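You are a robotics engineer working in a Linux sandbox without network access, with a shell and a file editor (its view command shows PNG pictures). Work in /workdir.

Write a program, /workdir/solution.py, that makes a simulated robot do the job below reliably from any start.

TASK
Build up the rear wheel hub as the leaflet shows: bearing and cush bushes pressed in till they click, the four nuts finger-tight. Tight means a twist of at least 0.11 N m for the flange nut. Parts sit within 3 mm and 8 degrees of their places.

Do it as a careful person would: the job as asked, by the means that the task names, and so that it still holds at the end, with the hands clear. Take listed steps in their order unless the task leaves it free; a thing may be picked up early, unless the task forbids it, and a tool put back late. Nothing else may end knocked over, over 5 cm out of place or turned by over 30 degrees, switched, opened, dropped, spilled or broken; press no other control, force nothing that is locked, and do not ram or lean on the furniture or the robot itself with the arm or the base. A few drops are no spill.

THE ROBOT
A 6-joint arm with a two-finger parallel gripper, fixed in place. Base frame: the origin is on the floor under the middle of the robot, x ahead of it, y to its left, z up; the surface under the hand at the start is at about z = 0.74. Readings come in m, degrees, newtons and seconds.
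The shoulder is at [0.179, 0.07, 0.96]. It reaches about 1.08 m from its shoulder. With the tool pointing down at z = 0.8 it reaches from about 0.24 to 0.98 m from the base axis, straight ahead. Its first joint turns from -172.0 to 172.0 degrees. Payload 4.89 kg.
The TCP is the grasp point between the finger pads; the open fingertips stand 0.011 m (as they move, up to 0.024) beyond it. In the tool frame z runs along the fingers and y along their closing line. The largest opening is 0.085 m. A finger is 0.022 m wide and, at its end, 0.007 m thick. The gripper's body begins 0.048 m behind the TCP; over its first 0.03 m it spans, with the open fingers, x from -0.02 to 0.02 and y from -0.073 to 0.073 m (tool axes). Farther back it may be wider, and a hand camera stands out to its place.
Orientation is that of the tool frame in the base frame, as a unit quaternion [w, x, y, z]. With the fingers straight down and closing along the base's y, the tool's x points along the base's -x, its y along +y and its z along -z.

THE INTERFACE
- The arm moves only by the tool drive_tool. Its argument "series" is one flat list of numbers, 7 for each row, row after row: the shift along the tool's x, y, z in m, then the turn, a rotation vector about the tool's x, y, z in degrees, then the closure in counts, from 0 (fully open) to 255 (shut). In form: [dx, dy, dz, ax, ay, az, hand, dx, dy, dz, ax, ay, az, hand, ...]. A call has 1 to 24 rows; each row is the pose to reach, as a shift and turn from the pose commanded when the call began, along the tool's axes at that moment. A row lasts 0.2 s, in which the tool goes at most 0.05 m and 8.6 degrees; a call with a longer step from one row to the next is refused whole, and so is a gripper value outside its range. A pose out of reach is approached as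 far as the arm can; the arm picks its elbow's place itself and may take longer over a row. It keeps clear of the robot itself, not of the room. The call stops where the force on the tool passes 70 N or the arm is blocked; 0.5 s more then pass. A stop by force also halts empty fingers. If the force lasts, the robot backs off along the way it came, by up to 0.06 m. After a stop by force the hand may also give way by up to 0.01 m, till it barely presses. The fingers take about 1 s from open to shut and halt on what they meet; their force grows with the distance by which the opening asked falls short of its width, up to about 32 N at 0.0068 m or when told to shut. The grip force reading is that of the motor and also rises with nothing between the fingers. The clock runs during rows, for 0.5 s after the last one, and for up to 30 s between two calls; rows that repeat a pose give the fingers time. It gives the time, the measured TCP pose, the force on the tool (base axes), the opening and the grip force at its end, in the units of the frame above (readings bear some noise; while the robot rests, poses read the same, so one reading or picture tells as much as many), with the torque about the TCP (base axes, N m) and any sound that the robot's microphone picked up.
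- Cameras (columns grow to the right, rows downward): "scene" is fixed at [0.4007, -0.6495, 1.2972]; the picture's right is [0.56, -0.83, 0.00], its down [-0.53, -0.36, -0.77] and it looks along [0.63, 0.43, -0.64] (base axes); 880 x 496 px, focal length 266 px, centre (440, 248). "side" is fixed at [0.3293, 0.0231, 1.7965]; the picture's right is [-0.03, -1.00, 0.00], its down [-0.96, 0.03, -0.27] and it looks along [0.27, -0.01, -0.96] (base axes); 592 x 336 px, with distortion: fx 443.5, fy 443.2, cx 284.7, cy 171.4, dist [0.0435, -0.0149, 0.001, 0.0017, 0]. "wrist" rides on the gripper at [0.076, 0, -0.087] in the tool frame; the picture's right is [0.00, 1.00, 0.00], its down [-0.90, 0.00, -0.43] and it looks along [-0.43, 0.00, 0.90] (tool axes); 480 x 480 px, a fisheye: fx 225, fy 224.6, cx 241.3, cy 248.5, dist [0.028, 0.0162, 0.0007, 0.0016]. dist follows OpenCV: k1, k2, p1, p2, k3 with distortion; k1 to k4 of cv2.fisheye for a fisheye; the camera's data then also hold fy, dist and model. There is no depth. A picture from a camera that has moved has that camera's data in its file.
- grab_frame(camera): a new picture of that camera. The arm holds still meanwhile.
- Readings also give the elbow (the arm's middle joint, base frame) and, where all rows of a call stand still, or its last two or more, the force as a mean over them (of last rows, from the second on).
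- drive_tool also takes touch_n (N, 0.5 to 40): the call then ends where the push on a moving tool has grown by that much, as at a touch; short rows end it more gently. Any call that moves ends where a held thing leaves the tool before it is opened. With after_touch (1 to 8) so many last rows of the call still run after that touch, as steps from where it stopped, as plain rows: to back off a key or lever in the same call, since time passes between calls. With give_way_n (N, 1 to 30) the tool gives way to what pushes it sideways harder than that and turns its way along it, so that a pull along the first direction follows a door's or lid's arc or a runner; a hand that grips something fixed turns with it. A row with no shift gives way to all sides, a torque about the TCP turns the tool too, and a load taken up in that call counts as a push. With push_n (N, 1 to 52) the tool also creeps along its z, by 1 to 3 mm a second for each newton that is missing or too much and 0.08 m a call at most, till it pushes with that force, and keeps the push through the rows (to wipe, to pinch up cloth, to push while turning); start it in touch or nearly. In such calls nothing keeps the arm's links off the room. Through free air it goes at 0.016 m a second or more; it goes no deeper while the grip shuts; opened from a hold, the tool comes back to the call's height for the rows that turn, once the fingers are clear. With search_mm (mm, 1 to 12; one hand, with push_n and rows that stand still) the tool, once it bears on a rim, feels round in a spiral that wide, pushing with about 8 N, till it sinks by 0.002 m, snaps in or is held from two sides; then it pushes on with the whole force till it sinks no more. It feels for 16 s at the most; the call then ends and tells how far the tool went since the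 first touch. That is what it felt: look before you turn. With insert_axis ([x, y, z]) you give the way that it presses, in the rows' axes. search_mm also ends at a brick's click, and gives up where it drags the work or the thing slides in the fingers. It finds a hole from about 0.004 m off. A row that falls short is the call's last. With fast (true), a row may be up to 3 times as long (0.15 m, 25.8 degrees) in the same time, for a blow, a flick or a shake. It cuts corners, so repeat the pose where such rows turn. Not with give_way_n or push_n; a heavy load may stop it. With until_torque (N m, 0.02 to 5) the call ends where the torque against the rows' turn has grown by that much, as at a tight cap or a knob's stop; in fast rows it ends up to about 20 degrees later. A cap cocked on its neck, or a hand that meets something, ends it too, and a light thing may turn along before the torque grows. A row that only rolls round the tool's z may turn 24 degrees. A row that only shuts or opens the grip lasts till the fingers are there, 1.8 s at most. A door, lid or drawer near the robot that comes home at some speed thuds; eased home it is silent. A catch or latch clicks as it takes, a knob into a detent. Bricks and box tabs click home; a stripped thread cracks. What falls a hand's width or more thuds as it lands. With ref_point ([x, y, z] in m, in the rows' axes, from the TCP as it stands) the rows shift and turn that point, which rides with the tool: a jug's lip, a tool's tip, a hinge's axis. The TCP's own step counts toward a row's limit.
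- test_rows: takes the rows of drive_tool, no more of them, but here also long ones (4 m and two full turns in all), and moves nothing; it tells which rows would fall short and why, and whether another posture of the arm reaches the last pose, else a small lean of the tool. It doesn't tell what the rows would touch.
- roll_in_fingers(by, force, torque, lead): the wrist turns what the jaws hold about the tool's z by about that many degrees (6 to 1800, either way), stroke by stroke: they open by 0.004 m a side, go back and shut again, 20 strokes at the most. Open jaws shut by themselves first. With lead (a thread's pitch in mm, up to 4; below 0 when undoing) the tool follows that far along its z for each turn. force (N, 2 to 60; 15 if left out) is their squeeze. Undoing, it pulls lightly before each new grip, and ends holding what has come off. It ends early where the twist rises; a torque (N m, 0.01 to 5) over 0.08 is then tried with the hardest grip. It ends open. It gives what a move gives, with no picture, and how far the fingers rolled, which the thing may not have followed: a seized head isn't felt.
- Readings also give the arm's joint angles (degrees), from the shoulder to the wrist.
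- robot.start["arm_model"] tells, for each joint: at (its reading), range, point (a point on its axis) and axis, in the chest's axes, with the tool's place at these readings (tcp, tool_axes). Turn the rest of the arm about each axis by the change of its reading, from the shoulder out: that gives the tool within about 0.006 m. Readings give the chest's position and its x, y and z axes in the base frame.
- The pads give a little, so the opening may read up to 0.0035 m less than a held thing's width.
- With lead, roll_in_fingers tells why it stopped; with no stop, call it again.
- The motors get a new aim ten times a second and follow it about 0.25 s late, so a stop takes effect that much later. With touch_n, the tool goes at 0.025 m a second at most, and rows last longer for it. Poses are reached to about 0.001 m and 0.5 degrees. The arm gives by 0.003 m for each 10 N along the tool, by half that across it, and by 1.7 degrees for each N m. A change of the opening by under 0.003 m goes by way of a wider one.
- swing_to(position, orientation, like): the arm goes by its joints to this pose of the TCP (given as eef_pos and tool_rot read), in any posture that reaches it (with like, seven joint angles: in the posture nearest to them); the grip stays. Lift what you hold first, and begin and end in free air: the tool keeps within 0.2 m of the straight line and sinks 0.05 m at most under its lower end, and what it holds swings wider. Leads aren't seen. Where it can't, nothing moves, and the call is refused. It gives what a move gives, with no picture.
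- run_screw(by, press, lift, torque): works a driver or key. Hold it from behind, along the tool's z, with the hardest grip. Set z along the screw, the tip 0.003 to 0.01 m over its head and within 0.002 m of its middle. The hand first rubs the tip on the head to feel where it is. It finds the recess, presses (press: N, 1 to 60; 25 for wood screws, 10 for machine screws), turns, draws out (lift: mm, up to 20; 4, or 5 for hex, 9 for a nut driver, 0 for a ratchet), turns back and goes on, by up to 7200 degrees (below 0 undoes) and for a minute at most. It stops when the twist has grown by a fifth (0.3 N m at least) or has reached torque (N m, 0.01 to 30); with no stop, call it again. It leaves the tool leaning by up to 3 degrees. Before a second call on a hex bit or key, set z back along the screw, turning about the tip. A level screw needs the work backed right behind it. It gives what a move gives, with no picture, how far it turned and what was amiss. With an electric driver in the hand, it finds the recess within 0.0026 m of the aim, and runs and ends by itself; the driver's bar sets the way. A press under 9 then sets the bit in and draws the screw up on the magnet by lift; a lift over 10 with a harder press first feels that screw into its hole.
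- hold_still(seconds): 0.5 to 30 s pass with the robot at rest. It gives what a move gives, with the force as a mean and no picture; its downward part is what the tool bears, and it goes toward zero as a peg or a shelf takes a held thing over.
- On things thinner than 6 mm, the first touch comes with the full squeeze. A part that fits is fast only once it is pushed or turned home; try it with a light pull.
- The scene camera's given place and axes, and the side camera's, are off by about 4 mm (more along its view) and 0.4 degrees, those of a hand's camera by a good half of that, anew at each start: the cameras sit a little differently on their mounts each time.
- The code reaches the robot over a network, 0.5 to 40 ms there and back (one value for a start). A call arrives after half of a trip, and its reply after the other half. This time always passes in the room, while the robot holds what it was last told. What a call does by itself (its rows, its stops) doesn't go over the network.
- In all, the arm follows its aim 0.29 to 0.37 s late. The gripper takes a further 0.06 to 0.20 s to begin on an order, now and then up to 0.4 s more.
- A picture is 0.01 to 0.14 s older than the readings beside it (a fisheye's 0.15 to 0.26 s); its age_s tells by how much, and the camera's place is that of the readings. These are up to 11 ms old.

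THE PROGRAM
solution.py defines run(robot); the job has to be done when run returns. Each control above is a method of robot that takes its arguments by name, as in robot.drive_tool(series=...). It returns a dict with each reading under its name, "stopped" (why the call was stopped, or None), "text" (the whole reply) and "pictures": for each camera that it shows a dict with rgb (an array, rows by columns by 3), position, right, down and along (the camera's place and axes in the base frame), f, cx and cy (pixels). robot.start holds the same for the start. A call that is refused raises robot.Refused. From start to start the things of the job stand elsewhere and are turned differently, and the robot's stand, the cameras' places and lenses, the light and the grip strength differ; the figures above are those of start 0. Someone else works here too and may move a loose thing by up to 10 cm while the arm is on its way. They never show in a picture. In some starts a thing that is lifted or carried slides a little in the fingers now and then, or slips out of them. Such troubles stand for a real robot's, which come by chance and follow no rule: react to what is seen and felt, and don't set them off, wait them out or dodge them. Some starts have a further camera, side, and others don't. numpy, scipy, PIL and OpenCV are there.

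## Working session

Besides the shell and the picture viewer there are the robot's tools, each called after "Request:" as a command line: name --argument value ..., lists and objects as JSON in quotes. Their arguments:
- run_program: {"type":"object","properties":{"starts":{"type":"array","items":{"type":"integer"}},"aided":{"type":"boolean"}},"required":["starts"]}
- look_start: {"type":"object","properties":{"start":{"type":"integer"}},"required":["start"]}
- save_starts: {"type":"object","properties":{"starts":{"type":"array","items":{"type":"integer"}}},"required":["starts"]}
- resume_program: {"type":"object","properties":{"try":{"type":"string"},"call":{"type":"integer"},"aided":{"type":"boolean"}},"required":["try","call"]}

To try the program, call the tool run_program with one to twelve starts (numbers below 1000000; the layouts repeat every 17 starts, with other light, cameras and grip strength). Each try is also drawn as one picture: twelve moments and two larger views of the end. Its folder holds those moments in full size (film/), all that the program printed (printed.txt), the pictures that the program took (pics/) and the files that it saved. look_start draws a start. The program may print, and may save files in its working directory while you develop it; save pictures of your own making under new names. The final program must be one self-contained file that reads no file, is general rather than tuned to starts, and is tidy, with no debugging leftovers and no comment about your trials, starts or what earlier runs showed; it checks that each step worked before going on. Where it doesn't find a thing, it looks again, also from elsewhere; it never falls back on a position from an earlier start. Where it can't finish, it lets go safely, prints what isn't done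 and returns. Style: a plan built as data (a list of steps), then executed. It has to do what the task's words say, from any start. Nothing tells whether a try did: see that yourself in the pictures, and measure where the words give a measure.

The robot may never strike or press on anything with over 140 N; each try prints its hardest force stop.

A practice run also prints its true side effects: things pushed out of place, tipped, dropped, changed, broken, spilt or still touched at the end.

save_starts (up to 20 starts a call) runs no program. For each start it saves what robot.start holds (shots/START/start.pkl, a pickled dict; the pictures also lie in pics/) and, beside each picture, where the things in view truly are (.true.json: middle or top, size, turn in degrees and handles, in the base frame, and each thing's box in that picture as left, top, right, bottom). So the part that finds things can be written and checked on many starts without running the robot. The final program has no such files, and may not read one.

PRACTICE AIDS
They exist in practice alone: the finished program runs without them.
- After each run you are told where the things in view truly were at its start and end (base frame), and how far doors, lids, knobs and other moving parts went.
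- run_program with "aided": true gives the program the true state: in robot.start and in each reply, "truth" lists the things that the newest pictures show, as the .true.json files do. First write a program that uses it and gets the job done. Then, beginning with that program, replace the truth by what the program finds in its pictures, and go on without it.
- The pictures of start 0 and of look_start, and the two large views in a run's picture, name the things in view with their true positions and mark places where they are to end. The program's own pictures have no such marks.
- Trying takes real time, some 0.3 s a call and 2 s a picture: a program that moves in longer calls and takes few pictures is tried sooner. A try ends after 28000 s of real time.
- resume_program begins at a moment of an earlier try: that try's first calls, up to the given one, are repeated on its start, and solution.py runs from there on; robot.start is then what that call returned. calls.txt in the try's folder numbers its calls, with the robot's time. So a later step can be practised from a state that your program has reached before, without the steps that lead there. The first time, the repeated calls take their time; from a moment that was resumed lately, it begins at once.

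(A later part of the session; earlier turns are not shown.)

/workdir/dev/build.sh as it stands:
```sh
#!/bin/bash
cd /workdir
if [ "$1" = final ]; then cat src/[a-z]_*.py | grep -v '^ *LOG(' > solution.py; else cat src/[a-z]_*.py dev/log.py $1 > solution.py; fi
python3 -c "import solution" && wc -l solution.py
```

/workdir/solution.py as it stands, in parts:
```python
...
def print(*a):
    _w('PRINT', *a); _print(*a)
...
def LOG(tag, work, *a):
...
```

Request:
run_program --starts '[140,141,142,143,144,145,146,147,148,149,150,151]' --aided true

```text
start 140: the program ran to its end; ended at 1142 s after 608 calls; force stops 0; side effects: none; picture: runs/058_start140/film.png
truly, at the start (base frame, m): distance tube middle [0.28, -0.616, 0.762], turned -9.0 degrees; sprocket carrier middle [0.238, -0.731, 0.761], turned -110.0 degrees; bright drive sprocket middle [0.545, -0.441, 0.757], turned -127.0 degrees; axle collar middle [0.029, -0.604, 0.75], turned -44.0 degrees; wheel bearing middle [0.126, -0.824, 0.746], turned -142.0 degrees; cush bush middle [0.338, -0.684, 0.752], turned -79.0 degrees; cush bush middle [0.29, -0.847, 0.752], turned -152.0 degrees; cush bush middle [0.487, -0.703, 0.752], turned 100.0 degrees; cush bush middle [0.163, -0.632, 0.752], turned -5.0 degrees; flange nut middle [0.801, -0.502, 0.746], turned 8.0 degrees; flange nut middle [0.72, -0.395, 0.746], turned -142.0 degrees; flange nut middle [0.295, -0.535, 0.746], turned -178.0 degrees; flange nut middle [0.427, -0.726, 0.746], turned -58.0 degrees; sprocket board middle [0.545, -0.441, 0.747], turned -127.0 degrees
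truly, at the end (base frame, m): distance tube middle [0.417, -0.587, 0.793], turned -74.0 degrees; sprocket carrier middle [0.417, -0.587, 0.833], turned -136.0 degrees; bright drive sprocket middle [0.418, -0.586, 0.841], turned -136.0 degrees; axle collar middle [0.417, -0.587, 0.852], turned -110.0 degrees; wheel bearing middle [0.417, -0.587, 0.822], turned 152.0 degrees; cush bush middle [0.443, -0.561, 0.818], turned -145.0 degrees; cush bush middle [0.391, -0.613, 0.818], turned 138.0 degrees; cush bush middle [0.443, -0.613, 0.818], turned 98.0 degrees; cush bush middle [0.391, -0.561, 0.818], turned -65.0 degrees; flange nut middle [0.418, -0.544, 0.85], turned -67.0 degrees; flange nut middle [0.417, -0.63, 0.85], turned 148.0 degrees; flange nut middle [0.46, -0.587, 0.85], turned -150.0 degrees; flange nut middle [0.374, -0.586, 0.85], turned -87.0 degrees; sprocket board middle [0.545, -0.441, 0.747], turned -127.0 degrees; hub leaflet middle [0.648, -0.732, 0.873], turned -133.0 degrees

start 141: the program ran to its end; ended at 1296 s after 660 calls; force stops 0; side effects: none; picture: runs/058_start141/film.png
truly, at the start (base frame, m): distance tube middle [0.523, -0.625, 0.762], turned -41.0 degrees; sprocket carrier middle [0.363, -0.562, 0.761], turned -38.0 degrees; bright drive sprocket middle [0.723, -0.327, 0.757], turned -132.0 degrees; axle collar middle [0.189, -0.639, 0.75], turned -82.0 degrees; wheel bearing middle [0.376, -0.708, 0.746], turned 55.0 degrees; cush bush middle [0.41, -0.379, 0.752], turned -94.0 degrees; cush bush middle [0.581, -0.283, 0.752], turned 121.0 degrees; cush bush middle [0.324, -0.295, 0.752], turned 110.0 degrees; cush bush middle [0.284, -0.637, 0.752], turned -81.0 degrees; flange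 nut middle [0.698, -0.492, 0.746], turned 126.0 degrees; flange nut middle [0.461, -0.315, 0.746], turned 37.0 degrees; flange nut middle [0.453, -0.504, 0.746], turned 46.0 degrees; flange nut middle [0.449, -0.417, 0.746], turned -40.0 degrees; blue-ringed bright gear middle [0.237, -0.753, 0.748], turned -135.0 degrees; red-ringed bright gear middle [0.117, -0.746, 0.748], turned -135.0 degrees; red-ringed dark gear middle [0.301, -0.817, 0.748], turned -135.0 degrees
truly, at the end (base frame, m): distance tube middle [0.559, -0.446, 0.793], turned -108.0 degrees; sprocket carrier middle [0.558, -0.445, 0.833], turned -46.0 degrees; bright drive sprocket middle [0.558, -0.445, 0.841], turned -136.0 degrees; axle collar middle [0.559, -0.446, 0.852], turned -146.0 degrees; wheel bearing middle [0.559, -0.445, 0.822], turned -10.0 degrees; cush bush middle [0.585, -0.472, 0.818], turned -89.0 degrees; cush bush middle [0.532, -0.419, 0.818], turned 62.0 degrees; cush bush middle [0.585, -0.419, 0.818], turned 48.0 degrees; cush bush middle [0.532, -0.472, 0.818], turned -137.0 degrees; flange nut middle [0.558, -0.488, 0.85], turned 129.0 degrees; flange nut middle [0.559, -0.402, 0.85], turned -31.0 degrees; flange nut middle [0.515, -0.445, 0.85], turned -29.0 degrees; flange nut middle [0.601, -0.446, 0.85], turned -116.0 degrees; sprocket board middle [0.723, -0.327, 0.747], turned -132.0 degrees; hub leaflet middle [0.768, -0.641, 0.873], turned -135.0 degrees
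cush bush 1: the cush bush is not where it was seen

start 142: the program ran to its end; ended at 1199 s after 613 calls; force stops 0; side effects: none; picture: runs/058_start142/film.png
truly, at the start (base frame, m): distance tube middle [0.43, -0.427, 0.762], turned 36.0 degrees; sprocket carrier middle [0.362, -0.779, 0.761], turned -141.0 degrees; bright drive sprocket middle [0.544, -0.345, 0.757], turned -140.0 degrees; axle collar middle [0.566, -0.61, 0.75], turned -116.0 degrees; wheel bearing middle [0.231, -0.597, 0.746], turned 56.0 degrees; cush bush middle [0.465, -0.741, 0.752], turned -173.0 degrees; cush bush middle [0.099, -0.557, 0.752], turned -157.0 degrees; cush bush middle [0.247, -0.43, 0.752], turned 98.0 degrees; cush bush middle [0.337, -0.633, 0.752], turned 172.0 degrees; flange nut middle [0.741, -0.361, 0.746], turned -142.0 degrees; flange nut middle [0.58, -0.482, 0.746], turned -129.0 degrees; flange nut middle [0.555, -0.654, 0.746], turned 48.0 degrees; flange nut middle [0.341, -0.408, 0.746], turned 137.0 degrees; indicator bulb middle [0.714, -0.042, 0.762], turned -135.0 degrees; stop lamp bulb middle [0.753, -0.004, 0.765], turned -135.0 degrees; indicator lens middle [0.795, -0.088, 0.765], turned -135.0 degrees
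truly, at the end (base frame, m): distance tube middle [0.452, -0.551, 0.793], turned 105.0 degrees; sprocket carrier middle [0.452, -0.551, 0.833], turned -136.0 degrees; bright drive sprocket middle [0.452, -0.551, 0.841], turned -136.0 degrees; axle collar middle [0.453, -0.551, 0.852], turned 0.0 degrees; wheel bearing middle [0.453, -0.552, 0.822], turned -2.0 degrees; cush bush middle [0.479, -0.525, 0.818], turned 123.0 degrees; cush bush middle [0.426, -0.578, 0.818], turned 139.0 degrees; cush bush middle [0.479, -0.578, 0.818], turned 37.0 degrees; cush bush middle [0.426, -0.525, 0.818], turned 105.0 degrees; flange nut middle [0.452, -0.594, 0.85], turned 153.0 degrees; flange nut middle [0.453, -0.508, 0.85], turned -169.0 degrees; flange nut middle [0.495, -0.552, 0.85], turned -6.0 degrees; flange nut middle [0.409, -0.551, 0.85], turned 64.0 degrees; sprocket board middle [0.544, -0.345, 0.747], turned -140.0 degrees; hub leaflet middle [0.719, -0.676, 0.873], turned -134.0 degrees

start 143: the program ran to its end; ended at 1258 s after 639 calls; force stops 0; side effects: none; picture: runs/058_start143/film.png
truly, at the start (base frame, m): distance tube middle [0.365, -0.484, 0.762], turned 122.0 degrees; sprocket carrier middle [0.368, -0.754, 0.761], turned -144.0 degrees; bright drive sprocket middle [0.562, -0.356, 0.757], turned -126.0 degrees; axle collar middle [0.518, -0.666, 0.75], turned -165.0 degrees; wheel bearing middle [0.564, -0.59, 0.746], turned -36.0 degrees; cush bush middle [0.409, -0.414, 0.752], turned -28.0 degrees; cush bush middle [0.249, -0.842, 0.752], turned -161.0 degrees; cush bush middle [0.241, -0.777, 0.752], turned -122.0 degrees; cush bush middle [0.195, -0.85, 0.752], turned -114.0 degrees; flange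 nut middle [0.791, -0.347, 0.746], turned 40.0 degrees; flange nut middle [0.683, -0.51, 0.746], turned 46.0 degrees; flange nut middle [0.691, -0.28, 0.746], turned -52.0 degrees; flange nut middle [0.724, -0.335, 0.746], turned 14.0 degrees
truly, at the end (base frame, m): distance tube middle [0.452, -0.551, 0.793], turned -90.0 degrees; sprocket carrier middle [0.453, -0.551, 0.833], turned -135.0 degrees; bright drive sprocket middle [0.453, -0.551, 0.841], turned -136.0 degrees; axle collar middle [0.453, -0.551, 0.852], turned 78.0 degrees; wheel bearing middle [0.453, -0.552, 0.822], turned -37.0 degrees; cush bush middle [0.479, -0.578, 0.818], turned -94.0 degrees; cush bush middle [0.426, -0.525, 0.818], turned 135.0 degrees; cush bush middle [0.479, -0.525, 0.818], turned 176.0 degrees; cush bush middle [0.426, -0.578, 0.818], turned 178.0 degrees; flange nut middle [0.452, -0.594, 0.85], turned 29.0 degrees; flange nut middle [0.496, -0.552, 0.85], turned 29.0 degrees; flange nut middle [0.453, -0.508, 0.85], turned -70.0 degrees; flange nut middle [0.41, -0.551, 0.85], turned 90.0 degrees; sprocket board middle [0.562, -0.356, 0.747], turned -126.0 degrees; hub leaflet middle [0.707, -0.7, 0.873], turned -137.0 degrees
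flange nut 2: the flange nut is not where it was seen

start 144: the program ran to its end; ended at 1440 s after 732 calls; force stops 0; side effects: none; picture: runs/058_start144/film.png
truly, at the start (base frame, m): distance tube middle [0.574, -0.674, 0.762], turned 161.0 degrees; sprocket carrier middle [0.428, -0.77, 0.761], turned -134.0 degrees; bright drive sprocket middle [0.638, -0.397, 0.757], turned -128.0 degrees; axle collar middle [0.408, -0.597, 0.75], turned -29.0 degrees; wheel bearing middle [0.395, -0.661, 0.746], turned 54.0 degrees; cush bush middle [0.23, -0.67, 0.752], turned -70.0 degrees; cush bush middle [0.296, -0.66, 0.752], turned -142.0 degrees; cush bush middle [0.302, -0.801, 0.752], turned 12.0 degrees; cush bush middle [0.313, -0.542, 0.752], turned -14.0 degrees; flange nut middle [0.757, -0.481, 0.746], turned 103.0 degrees; flange nut middle [0.495, -0.657, 0.746], turned -175.0 degrees; flange nut middle [0.663, -0.588, 0.746], turned 31.0 degrees; flange nut middle [0.771, -0.321, 0.746], turned -32.0 degrees; sprocket board middle [0.638, -0.397, 0.747], turned -128.0 degrees
truly, at the end (base frame, m): distance tube middle [0.523, -0.552, 0.793], turned 91.0 degrees; sprocket carrier middle [0.524, -0.552, 0.833], turned -135.0 degrees; bright drive sprocket middle [0.524, -0.552, 0.841], turned -135.0 degrees; axle collar middle [0.523, -0.552, 0.852], turned -162.0 degrees; wheel bearing middle [0.523, -0.552, 0.822], turned -46.0 degrees; cush bush middle [0.497, -0.525, 0.818], turned -141.0 degrees; cush bush middle [0.549, -0.525, 0.818], turned 144.0 degrees; cush bush middle [0.497, -0.578, 0.818], turned -53.0 degrees; cush bush middle [0.549, -0.578, 0.818], turned 73.0 degrees; flange nut middle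 [0.524, -0.509, 0.85], turned 89.0 degrees; flange nut middle [0.567, -0.552, 0.85], turned -152.0 degrees; flange nut middle [0.481, -0.552, 0.85], turned 32.0 degrees; flange nut middle [0.524, -0.595, 0.85], turned -112.0 degrees; sprocket board middle [0.638, -0.397, 0.747], turned -128.0 degrees; hub leaflet middle [0.703, -0.753, 0.873], turned -131.0 degrees
bearing: the arm was stopped: stopped in row 2: the held thing left the tool; the commanded pose is now the measured one
While freeing the hand: the bearing has slipped out of the fingers
bearing: the bearing has slipped out of the fingers
cush bush 1: the cush bush is not where it was seen

start 145: the program ran to its end; ended at 1338 s after 690 calls; force stops 0; side effects: none; picture: runs/058_start145/film.png
truly, at the start (base frame, m): distance tube middle [0.479, -0.356, 0.762], turned -106.0 degrees; sprocket carrier middle [0.736, -0.247, 0.761], turned -93.0 degrees; bright drive sprocket middle [0.545, 0.137, 0.757], turned -93.0 degrees; axle collar middle [0.808, -0.155, 0.75], turned -175.0 degrees; wheel bearing middle [0.503, -0.014, 0.746], turned 63.0 degrees; cush bush middle [0.589, -0.486, 0.752], turned 138.0 degrees; cush bush middle [0.642, -0.241, 0.752], turned 47.0 degrees; cush bush middle [0.678, -0.394, 0.752], turned -19.0 degrees; cush bush middle [0.815, -0.397, 0.752], turned -71.0 degrees; flange nut middle [0.716, 0.055, 0.746], turned -90.0 degrees; flange nut middle [0.807, -0.065, 0.746], turned 110.0 degrees; flange nut middle [0.7, 0.137, 0.746], turned -87.0 degrees; flange nut middle [0.5, -0.207, 0.746], turned 51.0 degrees; sprocket board middle [0.545, 0.137, 0.747], turned -93.0 degrees
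truly, at the end (base frame, m): distance tube middle [0.66, -0.07, 0.793], turned -148.0 degrees; sprocket carrier middle [0.66, -0.071, 0.833], turned -90.0 degrees; bright drive sprocket middle [0.661, -0.07, 0.841], turned -90.0 degrees; axle collar middle [0.66, -0.071, 0.852], turned -179.0 degrees; wheel bearing middle [0.66, -0.07, 0.822], turned -4.0 degrees; cush bush middle [0.66, -0.107, 0.818], turned 73.0 degrees; cush bush middle [0.697, -0.07, 0.818], turned 41.0 degrees; cush bush middle [0.66, -0.033, 0.818], turned -90.0 degrees; cush bush middle [0.623, -0.07, 0.818], turned -133.0 degrees; flange nut middle [0.629, -0.101, 0.85], turned -102.0 degrees; flange nut middle [0.691, -0.04, 0.85], turned 17.0 degrees; flange nut middle [0.69, -0.101, 0.85], turned -165.0 degrees; flange nut middle [0.63, -0.04, 0.85], turned -24.0 degrees; sprocket board middle [0.545, 0.137, 0.747], turned -93.0 degrees; hub leaflet middle [0.934, -0.083, 0.873], turned -90.0 degrees
flange nut 1: the flange nut has slid in the fingers
flange nut 4: it does not go in

start 146: the program ran to its end; ended at 1165 s after 626 calls; force stops 0; side effects: none; picture: runs/058_start146/film.png
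truly, at the start (base frame, m): distance tube middle [0.519, -0.534, 0.762], turned 45.0 degrees; sprocket carrier middle [0.358, -0.861, 0.761], turned -120.0 degrees; bright drive sprocket middle [0.662, -0.496, 0.757], turned -135.0 degrees; axle collar middle [0.108, -0.867, 0.75], turned -174.0 degrees; wheel bearing middle [0.241, -0.736, 0.746], turned 20.0 degrees; cush bush middle [0.469, -0.787, 0.752], turned -83.0 degrees; cush bush middle [0.253, -0.65, 0.752], turned 136.0 degrees; cush bush middle [0.4, -0.503, 0.752], turned -43.0 degrees; cush bush middle [0.335, -0.701, 0.752], turned -165.0 degrees; flange nut middle [0.596, -0.668, 0.746], turned -128.0 degrees; flange nut middle [0.57, -0.713, 0.746], turned 29.0 degrees; flange nut middle [0.745, -0.585, 0.746], turned -107.0 degrees; flange nut middle [0.802, -0.655, 0.746], turned 100.0 degrees
truly, at the end (base frame, m): distance tube middle [0.453, -0.623, 0.793], turned -31.0 degrees; sprocket carrier middle [0.452, -0.622, 0.833], turned -46.0 degrees; bright drive sprocket middle [0.453, -0.622, 0.841], turned 134.0 degrees; axle collar middle [0.452, -0.623, 0.852], turned 124.0 degrees; wheel bearing middle [0.453, -0.622, 0.822], turned -45.0 degrees; cush bush middle [0.479, -0.596, 0.818], turned -136.0 degrees; cush bush middle [0.426, -0.648, 0.818], turned 74.0 degrees; cush bush middle [0.479, -0.648, 0.818], turned -39.0 degrees; cush bush middle [0.426, -0.596, 0.818], turned 133.0 degrees; flange nut middle [0.409, -0.622, 0.85], turned -127.0 degrees; flange nut middle [0.495, -0.623, 0.85], turned 33.0 degrees; flange nut middle [0.452, -0.665, 0.85], turned -118.0 degrees; flange nut middle [0.453, -0.579, 0.85], turned -29.0 degrees; sprocket board middle [0.662, -0.496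, 0.747], turned -135.0 degrees; hub leaflet middle [0.633, -0.843, 0.873], turned -136.0 degrees

start 147: the program ran to its end; ended at 1321 s after 679 calls; force stops 0; side effects: none; picture: runs/058_start147/film.png
truly, at the start (base frame, m): distance tube middle [0.746, 0.387, 0.762], turned -170.0 degrees; sprocket carrier middle [0.939, 0.215, 0.761], turned -50.0 degrees; bright drive sprocket middle [0.517, 0.397, 0.757], turned -34.0 degrees; axle collar middle [0.777, 0.244, 0.75], turned -64.0 degrees; wheel bearing middle [1.089, 0.24, 0.746], turned -37.0 degrees; cush bush middle [0.688, 0.092, 0.752], turned 174.0 degrees; cush bush middle [0.811, 0.068, 0.752], turned -157.0 degrees; cush bush middle [0.799, 0.417, 0.752], turned 126.0 degrees; cush bush middle [0.796, 0.345, 0.752], turned -89.0 degrees; flange nut middle [0.417, 0.492, 0.746], turned -19.0 degrees; flange nut middle [0.699, 0.741, 0.746], turned 118.0 degrees; flange nut middle [0.587, 0.671, 0.746], turned 7.0 degrees; flange nut middle [0.573, 0.226, 0.746], turned -38.0 degrees
truly, at the end (base frame, m): distance tube middle [0.693, 0.311, 0.793], turned -166.0 degrees; sprocket carrier middle [0.693, 0.311, 0.833], turned -136.0 degrees; bright drive sprocket middle [0.693, 0.312, 0.841], turned -46.0 degrees; axle collar middle [0.693, 0.311, 0.852], turned -76.0 degrees; wheel bearing middle [0.693, 0.311, 0.822], turned -119.0 degrees; cush bush middle [0.667, 0.285, 0.818], turned 112.0 degrees; cush bush middle [0.719, 0.285, 0.818], turned 136.0 degrees; cush bush middle [0.719, 0.337, 0.818], turned 118.0 degrees; cush bush middle [0.667, 0.337, 0.818], turned -95.0 degrees; flange nut middle [0.65, 0.312, 0.85], turned -101.0 degrees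; flange nut middle [0.692, 0.268, 0.85], turned 121.0 degrees; flange nut middle [0.736, 0.311, 0.85], turned -64.0 degrees; flange nut middle [0.693, 0.354, 0.85], turned -60.0 degrees; sprocket board middle [0.517, 0.397, 0.747], turned -34.0 degrees; hub leaflet middle [0.941, 0.464, 0.873], turned -46.0 degrees
bearing: the arm was stopped: stopped in row 2: the held thing left the tool; the commanded pose is now the measured one
While freeing the hand: the bearing has slipped out of the fingers

start 148: the program ran to its end; ended at 1192 s after 617 calls; force stops 0; side effects: none; picture: runs/058_start148/film.png
truly, at the start (base frame, m): distance tube middle [0.632, -0.072, 0.762], turned 117.0 degrees; sprocket carrier middle [0.847, -0.154, 0.761], turned 89.0 degrees; bright drive sprocket middle [0.701, 0.246, 0.757], turned -110.0 degrees; axle collar middle [0.938, 0.116, 0.75], turned -8.0 degrees; wheel bearing middle [0.912, -0.315, 0.746], turned 155.0 degrees; cush bush middle [0.842, -0.248, 0.752], turned 17.0 degrees; cush bush middle [0.758, -0.141, 0.752], turned -34.0 degrees; cush bush middle [0.73, -0.316, 0.752], turned 12.0 degrees; cush bush middle [0.762, -0.251, 0.752], turned 79.0 degrees; flange nut middle [0.948, 0.069, 0.746], turned -104.0 degrees; flange nut middle [0.94, 0.031, 0.746], turned 133.0 degrees; flange nut middle [0.872, 0.336, 0.746], turned 89.0 degrees; flange nut middle [0.65, 0.076, 0.746], turned 120.0 degrees
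truly, at the end (base frame, m): distance tube middle [0.81, 0.03, 0.793], turned 51.0 degrees; sprocket carrier middle [0.81, 0.03, 0.833], turned 89.0 degrees; bright drive sprocket middle [0.81, 0.031, 0.841], turned 179.0 degrees; axle collar middle [0.81, 0.03, 0.852], turned -3.0 degrees; wheel bearing middle [0.81, 0.03, 0.822], turned 90.0 degrees; cush bush middle [0.81, 0.067, 0.818], turned -58.0 degrees; cush bush middle [0.847, 0.03, 0.818], turned -32.0 degrees; cush bush middle [0.81, -0.007, 0.818], turned -50.0 degrees; cush bush middle [0.773, 0.03, 0.818], turned 16.0 degrees; flange nut middle [0.779, 0.0, 0.85], turned -86.0 degrees; flange nut middle [0.841, 0.06, 0.85], turned 13.0 degrees; flange nut middle [0.84, -0.001, 0.85], turned 73.0 degrees; flange nut middle [0.78, 0.061, 0.85], turned 38.0 degrees; sprocket board middle [0.701, 0.246, 0.747], turned -110.0 degrees; hub leaflet middle [1.087, -0.035, 0.873], turned -87.0 degrees

start 149: the program ran to its end; ended at 1225 s after 634 calls; force stops 0; side effects: none; picture: runs/058_start149/film.png
truly, at the start (base frame, m): distance tube middle [0.622, -0.628, 0.762], turned 84.0 degrees; sprocket carrier middle [0.499, -0.703, 0.761], turned -106.0 degrees; bright drive sprocket middle [0.675, -0.343, 0.757], turned -135.0 degrees; axle collar middle [0.284, -0.663, 0.75], turned 164.0 degrees; wheel bearing middle [0.364, -0.448, 0.746], turned -80.0 degrees; cush bush middle [0.246, -0.72, 0.752], turned -76.0 degrees; cush bush middle [0.503, -0.858, 0.752], turned -30.0 degrees; cush bush middle [0.543, -0.38, 0.752], turned -50.0 degrees; cush bush middle [0.33, -0.497, 0.752], turned -138.0 degrees; flange nut middle [0.756, -0.433, 0.746], turned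 67.0 degrees; flange nut middle [0.854, -0.312, 0.746], turned -132.0 degrees; flange nut middle [0.717, -0.462, 0.746], turned 146.0 degrees; flange nut middle [0.387, -0.541, 0.746], turned -145.0 degrees; indicator bulb middle [0.82, -0.007, 0.762], turned -135.0 degrees; stop lamp bulb middle [0.859, 0.032, 0.765], turned -135.0 degrees; indicator lens middle [0.902, -0.053, 0.765], turned -135.0 degrees
truly, at the end (base frame, m): distance tube middle [0.559, -0.516, 0.793], turned 76.0 degrees; sprocket carrier middle [0.558, -0.517, 0.833], turned -135.0 degrees; bright drive sprocket middle [0.559, -0.516, 0.841], turned -135.0 degrees; axle collar middle [0.558, -0.516, 0.852], turned 101.0 degrees; wheel bearing middle [0.559, -0.516, 0.822], turned -143.0 degrees; cush bush middle [0.532, -0.542, 0.818], turned -143.0 degrees; cush bush middle [0.532, -0.49, 0.818], turned -37.0 degrees; cush bush middle [0.585, -0.542, 0.818], turned -48.0 degrees; cush bush middle [0.585, -0.49, 0.818], turned 157.0 degrees; flange nut middle [0.559, -0.474, 0.85], turned 48.0 degrees; flange nut middle [0.558, -0.56, 0.85], turned 150.0 degrees; flange nut middle [0.515, -0.516, 0.85], turned 138.0 degrees; flange nut middle [0.601, -0.517, 0.85], turned 136.0 degrees; sprocket board middle [0.675, -0.343, 0.747], turned -135.0 degrees; hub leaflet middle [0.757, -0.715, 0.873], turned -135.0 degrees

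start 150: the program ran to its end; ended at 1132 s after 612 calls; force stops 0; side effects: none; picture: runs/058_start150/film.png
truly, at the start (base frame, m): distance tube middle [0.507, -0.694, 0.762], turned 144.0 degrees; sprocket carrier middle [0.357, -0.683, 0.761], turned -38.0 degrees; bright drive sprocket middle [0.623, -0.325, 0.757], turned -131.0 degrees; axle collar middle [0.162, -0.482, 0.75], turned 164.0 degrees; wheel bearing middle [0.708, -0.463, 0.746], turned -11.0 degrees; cush bush middle [0.191, -0.665, 0.752], turned 163.0 degrees; cush bush middle [0.462, -0.626, 0.752], turned -88.0 degrees; cush bush middle [0.312, -0.446, 0.752], turned 17.0 degrees; cush bush middle [0.245, -0.372, 0.752], turned -145.0 degrees; flange nut middle [0.744, -0.196, 0.746], turned 149.0 degrees; flange nut middle [0.826, -0.321, 0.746], turned -6.0 degrees; flange nut middle [0.397, -0.432, 0.746], turned 43.0 degrees; flange nut middle [0.365, -0.391, 0.746], turned -154.0 degrees
truly, at the end (base frame, m): distance tube middle [0.524, -0.481, 0.793], turned 135.0 degrees; sprocket carrier middle [0.523, -0.481, 0.833], turned -45.0 degrees; bright drive sprocket middle [0.523, -0.481, 0.841], turned -136.0 degrees; axle collar middle [0.523, -0.481, 0.852], turned 98.0 degrees; wheel bearing middle [0.523, -0.481, 0.822], turned -75.0 degrees; cush bush middle [0.497, -0.507, 0.818], turned 105.0 degrees; cush bush middle [0.497, -0.455, 0.818], turned -156.0 degrees; cush bush middle [0.549, -0.455, 0.818], turned -50.0 degrees; cush bush middle [0.549, -0.507, 0.818], turned 149.0 degrees; flange nut middle [0.523, -0.524, 0.85], turned 68.0 degrees; flange nut middle [0.524, -0.438, 0.85], turned -91.0 degrees; flange nut middle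 [0.48, -0.481, 0.85], turned -33.0 degrees; flange nut middle [0.566, -0.481, 0.85], turned 124.0 degrees; sprocket board middle [0.623, -0.325, 0.747], turned -131.0 degrees; hub leaflet middle [0.712, -0.692, 0.873], turned -134.0 degrees

start 151: the program ran to its end; ended at 1174 s after 617 calls; force stops 0; side effects: none; picture: runs/058_start151/film.png
truly, at the start (base frame, m): distance tube middle [0.491, -0.617, 0.762], turned -48.0 degrees; sprocket carrier middle [0.44, -0.765, 0.761], turned -39.0 degrees; bright drive sprocket middle [0.74, -0.382, 0.757], turned -135.0 degrees; axle collar middle [0.632, -0.637, 0.75], turned -174.0 degrees; wheel bearing middle [0.38, -0.379, 0.746], turned 77.0 degrees; cush bush middle [0.294, -0.594, 0.752], turned -156.0 degrees; cush bush middle [0.297, -0.707, 0.752], turned -172.0 degrees; cush bush middle [0.364, -0.491, 0.752], turned 39.0 degrees; cush bush middle [0.437, -0.59, 0.752], turned -168.0 degrees; flange nut middle [0.663, -0.593, 0.746], turned -130.0 degrees; flange nut middle [0.898, -0.323, 0.746], turned 93.0 degrees; flange nut middle [0.849, -0.483, 0.746], turned 144.0 degrees; flange nut middle [0.678, -0.484, 0.746], turned 136.0 degrees
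truly, at the end (base frame, m): distance tube middle [0.559, -0.516, 0.793], turned -114.0 degrees; sprocket carrier middle [0.558, -0.516, 0.833], turned -45.0 degrees; bright drive sprocket middle [0.559, -0.516, 0.841], turned -136.0 degrees; axle collar middle [0.558, -0.516, 0.852], turned 150.0 degrees; wheel bearing middle [0.559, -0.516, 0.822], turned 7.0 degrees; cush bush middle [0.532, -0.49, 0.818], turned 139.0 degrees; cush bush middle [0.532, -0.542, 0.818], turned 129.0 degrees; cush bush middle [0.585, -0.542, 0.818], turned -31.0 degrees; cush bush middle [0.585, -0.49, 0.818], turned 122.0 degrees; flange nut middle [0.515, -0.516, 0.85], turned 150.0 degrees; flange nut middle [0.558, -0.559, 0.85], turned 33.0 degrees; flange nut middle [0.559, -0.473, 0.85], turned 150.0 degrees; flange nut middle [0.601, -0.516, 0.85], turned -9.0 degrees; sprocket board middle [0.74, -0.382, 0.747], turned -135.0 degrees; hub leaflet middle [0.739, -0.727, 0.873], turned -135.0 degrees
```

```bash
cd /workdir; for d in runs/058_*; do echo "$d $(grep ' end ' $d/log.txt | cut -c1-120) | twists $(grep 'twist.*STOP' $d/log.txt | awk '{print $(NF-2)}' | tr '\n' ' ') | pops $(grep heard $d/log.txt | grep -o pop | wc -l) | presses $(grep -c ' top 10 N' $d/log.txt) $(grep -c ' top 20 N' $d/log.txt)"; done; grep -n -B12 -A25 "does not go in" runs/058_start145/log.txt | cut -c1-170
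```

```text
runs/058_start140  1142 #607 end clicks 5 [] | twists 0.26 0.19 0.22 0.2  | pops 6 | presses 4 0
runs/058_start141  1296 #659 end clicks 5 [] | twists 0.22 0.27 0.27 0.21  | pops 7 | presses 4 0
runs/058_start142  1199 #612 end clicks 5 [] | twists 0.22 0.23 0.27 0.19  | pops 10 | presses 4 0
runs/058_start143  1258 #638 end clicks 5 [] | twists 0.21 0.24 0.25 0.24  | pops 4 | presses 4 0
runs/058_start144  1440 #731 end clicks 5 [] | twists 0.19 0.25 0.24 0.2  | pops 15 | presses 4 0
runs/058_start145  1338 #689 end clicks 5 [] | twists 0.19 0.22 0.21 0.29  | pops 14 | presses 4 0
runs/058_start146  1165 #625 end clicks 5 [] | twists 0.21 0.21 0.21 0.21  | pops 3 | presses 4 0
runs/058_start147  1321 #678 end clicks 5 [] | twists 0.28 0.27 0.23 0.23  | pops 0 | presses 0 0
runs/058_start148  1192 #616 end clicks 5 [] | twists 0.25 0.2 0.22 0.24  | pops 5 | presses 4 0
runs/058_start149  1225 #633 end clicks 5 [] | twists 0.21 0.2 0.29 0.2  | pops 7 | presses 8 0
runs/058_start150  1132 #611 end clicks 5 [] | twists 0.2 0.21 0.25 0.22  | pops 3 | presses 4 0
runs/058_start151  1174 #616 end clicks 5 [] | twists 0.23 0.21 0.22 0.21  | pops 0 | presses 0 0
173-      heard pop at 1055.8
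174- 1056 #548 lowered flange nut 4 reached 25.7 off [0.3, 0.1] F [-0.5, -0.2, -0.6]
175- 1057 #549 lowered flange nut 4 reached 25.7 off [0.3, 0.2] F [-0.7, 0.6, -0.3]
176- 1059 #550 lowered flange nut 4 reached 25.7 off [0.3, 0.2] F [-0.2, 0.3, 0.9]
177-      heard pop, snap at 1060.1
178- 1060 #552 slide 0.0009 true [0.1, -0.1, 1.6] tilt 1
179- 1060 #552 inhand opening 0.0128 true-thought [0.1, -0.1, 1.6] turn 0.0 tilt 1
180-      heard snap at 1063.0
181- 1063 #554 lowered flange nut 4 reached 25.5 off [-0.2, 0.1] F [1.4, -0.4, -1.2]
182- 1064 #555 lowered flange nut 4 reached 25.5 off [-0.2, 0.1] F [0.3, -0.3, 0.1]
183- 1066 #556 lowered flange nut 4 reached 25.5 off [-0.3, 0.1] F [0.1, -0.1, -0.1]
184-      heard pop at 1067.1
185:PRINT flange nut 4: it does not go in
186- 1067 #557 trouble clicks 4 []
187- 1088 #567 inspect 2 flange nut -> flange nut 1.0 yaw/tilt -17 0 0 at [ 0.6594 -0.2638] turn 0.0 0 | true flange nut [0.4, -0.8] -172.0 0
188- 1094 #571 took flange nut opening 0.0129 foot [-0.0, 0.0, 23.8] 0.0 off [-0.2, -0.2, 0.1] yaw/tilt -17.81 0
189- 1098 #574 slide 0.0005 true [1.1, 0.1, -0.1] tilt 0
190- 1098 #574 inhand opening 0.0129 true-thought [1.1, 0.1, -0.1] turn 0.0 tilt 0
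191-      heard snap at 1101.6
192- 1102 #576 lowered flange nut 4 reached 23.8 off [0.4, 0.0] F [3.4, 0.9, -2.7]
193-       centre [-0.3 -0.2  0.1]
194-       spun 1829.3 [-0.2, -0.7, 0.4] [-0.01, 0.0, 0.01] 0.0128
195-       centre [-0.3  0.2  0.4]
196-       spun 1528.9 [0.4, 0.7, -0.2] [-0.01, 0.0, 0.01] 0.0134
197-       centre [0.  0.  0.1]
198-       spun 1229.5 [-0.1, -0.2, 0.3] [-0.01, 0.02, 0.0] 0.0128
199-       centre [-0.1  0.1  0.3]
200-       spun 929.4 [-0.2, 0.1, 0.0] [0.01, -0.01, 0.02] 0.0133
201-       centre [-0.8  0.2 -0.2]
202-       centre [0.6 0.2 0.1]
203-       centre [-0.4 -0.5 -0.1]
204-       spun 629.3 [0.9, -0.1, 0.3] [0.0, 0.0, 0.03] 0.0129
205-       centre [0.5 0.1 0.4]
206-       spun 329.2 [0.3, -0.4, 0.2] [0.03, -0.01, 0.03] 0.0128
207-       centre [-0.6 -0.2 -0. ]
208-       centre [0.5 0.2 0.2]
209-       spun 29.6 [-0.4, 0.4, -0.4] [0.01, -0.01, 0.04] 0.0131
210-       centre [ 0.3  0.5 -0.6]
```

View /workdir/runs/058_start145/film.png

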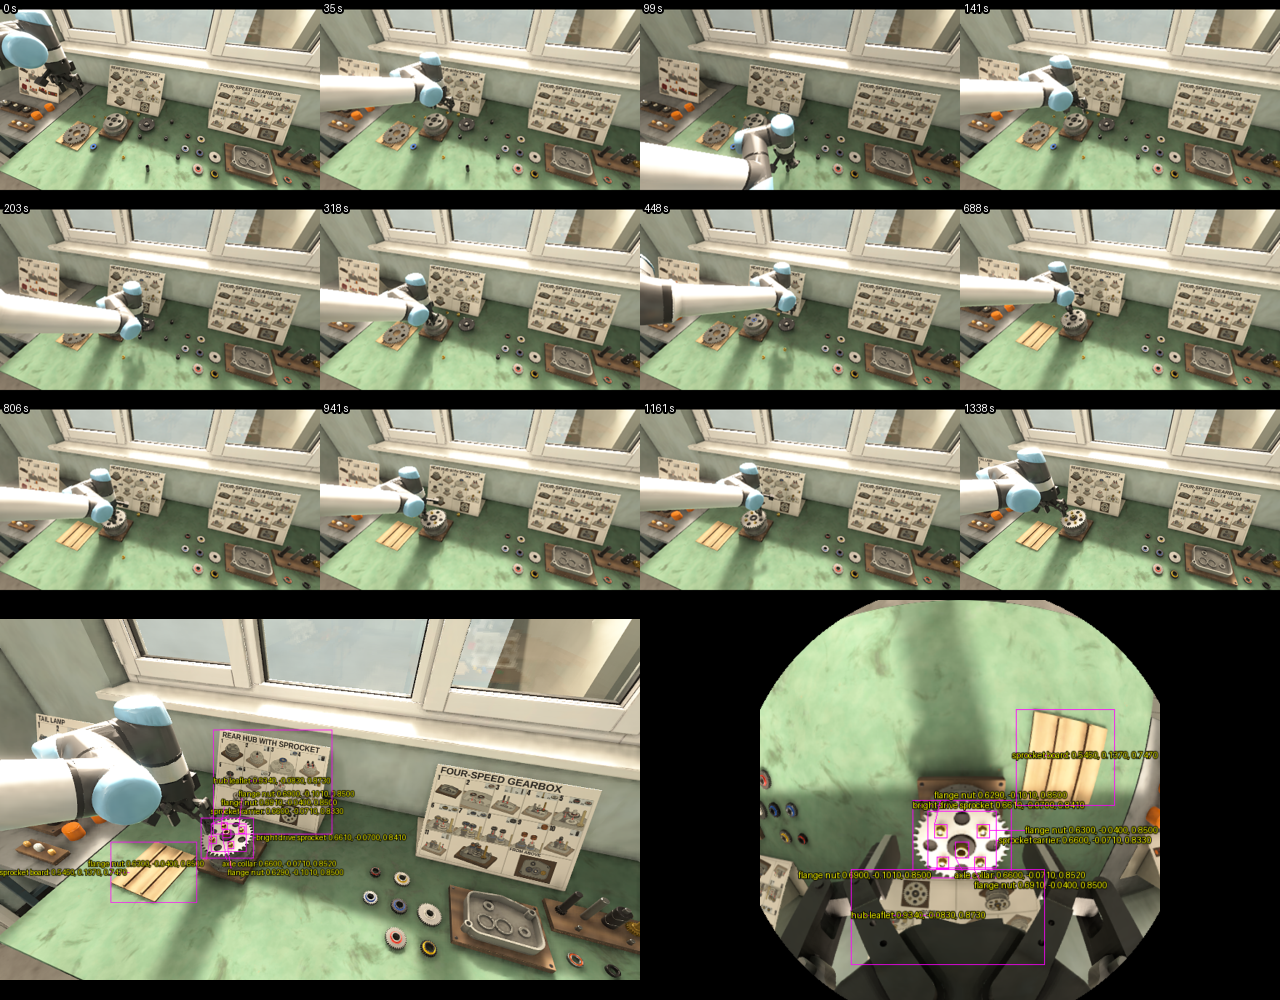

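```bash
cd /workdir; dev/build.sh final; python3 - <<'EOF'
import ast, re, collections
src = open('solution.py').read(); tree = ast.parse(src)
uses = collections.Counter()
for n in ast.walk(tree):
    if isinstance(n, ast.Name) and isinstance(n.ctx, ast.Load): uses[n.id] += 1
    if isinstance(n, ast.Attribute) and isinstance(n.ctx, ast.Load): uses[n.attr] += 1
    if isinstance(n, ast.keyword) and n.arg: uses['kw:' + n.arg] += 1
for n in ast.walk(tree):
    if isinstance(n, (ast.FunctionDef, ast.ClassDef)) and not uses[n.name] and not n.name.startswith('__'): print('unused def', n.name)
    if isinstance(n, ast.Attribute) and isinstance(n.ctx, ast.Store) and not uses[n.attr]: print('unused attr', n.attr)
    if isinstance(n, (ast.Import, ast.ImportFrom)):
        for a in n.names:
            if not uses[(a.asname or a.name)]: print('unused import', a.name)
for n in tree.body:
    if isinstance(n, ast.Assign):
        for t in ast.walk(n):
            if isinstance(t, ast.Name) and isinstance(t.ctx, ast.Store) and not uses[t.id]: print('unused const', t.id)
for f in ast.walk(tree):
    if isinstance(f, ast.FunctionDef):
        loads = {n.id for n in ast.walk(f) if isinstance(n, ast.Name) and isinstance(n.ctx, ast.Load)}
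        for n in ast.walk(f):
            if isinstance(n, ast.Name) and isinstance(n.ctx, ast.Store) and n.id not in loads and n.id != '_': print('unused local', f.name, n.id)
        for a in f.args.args:
            if a.arg not in loads and a.arg not in ('self', 'cls'): print('unused arg', f.name, a.arg)
print(max(map(len, src.splitlines())), len(src.splitlines()))
print([l for l in src.splitlines() if re.search(r'open\(|LOG|truth|pickle|TODO', l)])
print(re.findall(r'\n{4,}', src), [src[m.start()-60:m.end()+30] for m in re.finditer(r'[^\n]\n\n# ---', src)])
EOF
```

```text
1653 solution.py
unused def run
140 1653
[]
[] ['+ swing * part)) for part in np.arange(1, count + 1) / count]\n\n# ---------------------------------']
```

```bash
cd /workdir; python3 - <<'EOF'
s = open('src/c_view.py').read()
open('src/c_view.py', 'w').write('\n' + s)
EOF
dev/build.sh final; grep -n -B3 "^# -----" solution.py | head -50; md5sum solution.py; cp solution.py dev/final_a.py
```

```text
1654 solution.py
47-    return np.stack([np.cos(turn), np.sin(turn), 0 * turn], -1)
48-
49-
50:# ---------------------------------------------------------------- the parts and the hand
--
221-        return [Pose(self.place + shift * part, *(self.angles + swing * part)) for part in np.arange(1, count + 1) / count]
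222-
223-
224:# ---------------------------------------------------------------- seeing
--
421-    return Fit(guess + steps * scale, np.sum(np.abs(gaps(steps) - swell) < 0.65 * reaches[-1]) / max(in_view.sum(), in_view.size / 2))
422-
423-
424:# ---------------------------------------------------------------- moving
--
555-        return self.look()
556-
557-
558:# ---------------------------------------------------------------- the hub
--
655-    return Hub(at_height(fit.values, level), fit.values[2])
656-
657-
658:# ---------------------------------------------------------------- the bench
--
902-            yield spot
903-
904-
905:# ---------------------------------------------------------------- parts that have fallen
--
969-            image[:] = np.minimum(image, 0)
970-
971-
972:# ---------------------------------------------------------------- fetching parts
--
1382-            self.let_go()
1383-
1384-
1385:# ---------------------------------------------------------------- fitting parts
45ed05c15585c442a676f3eb187db608  solution.py
```

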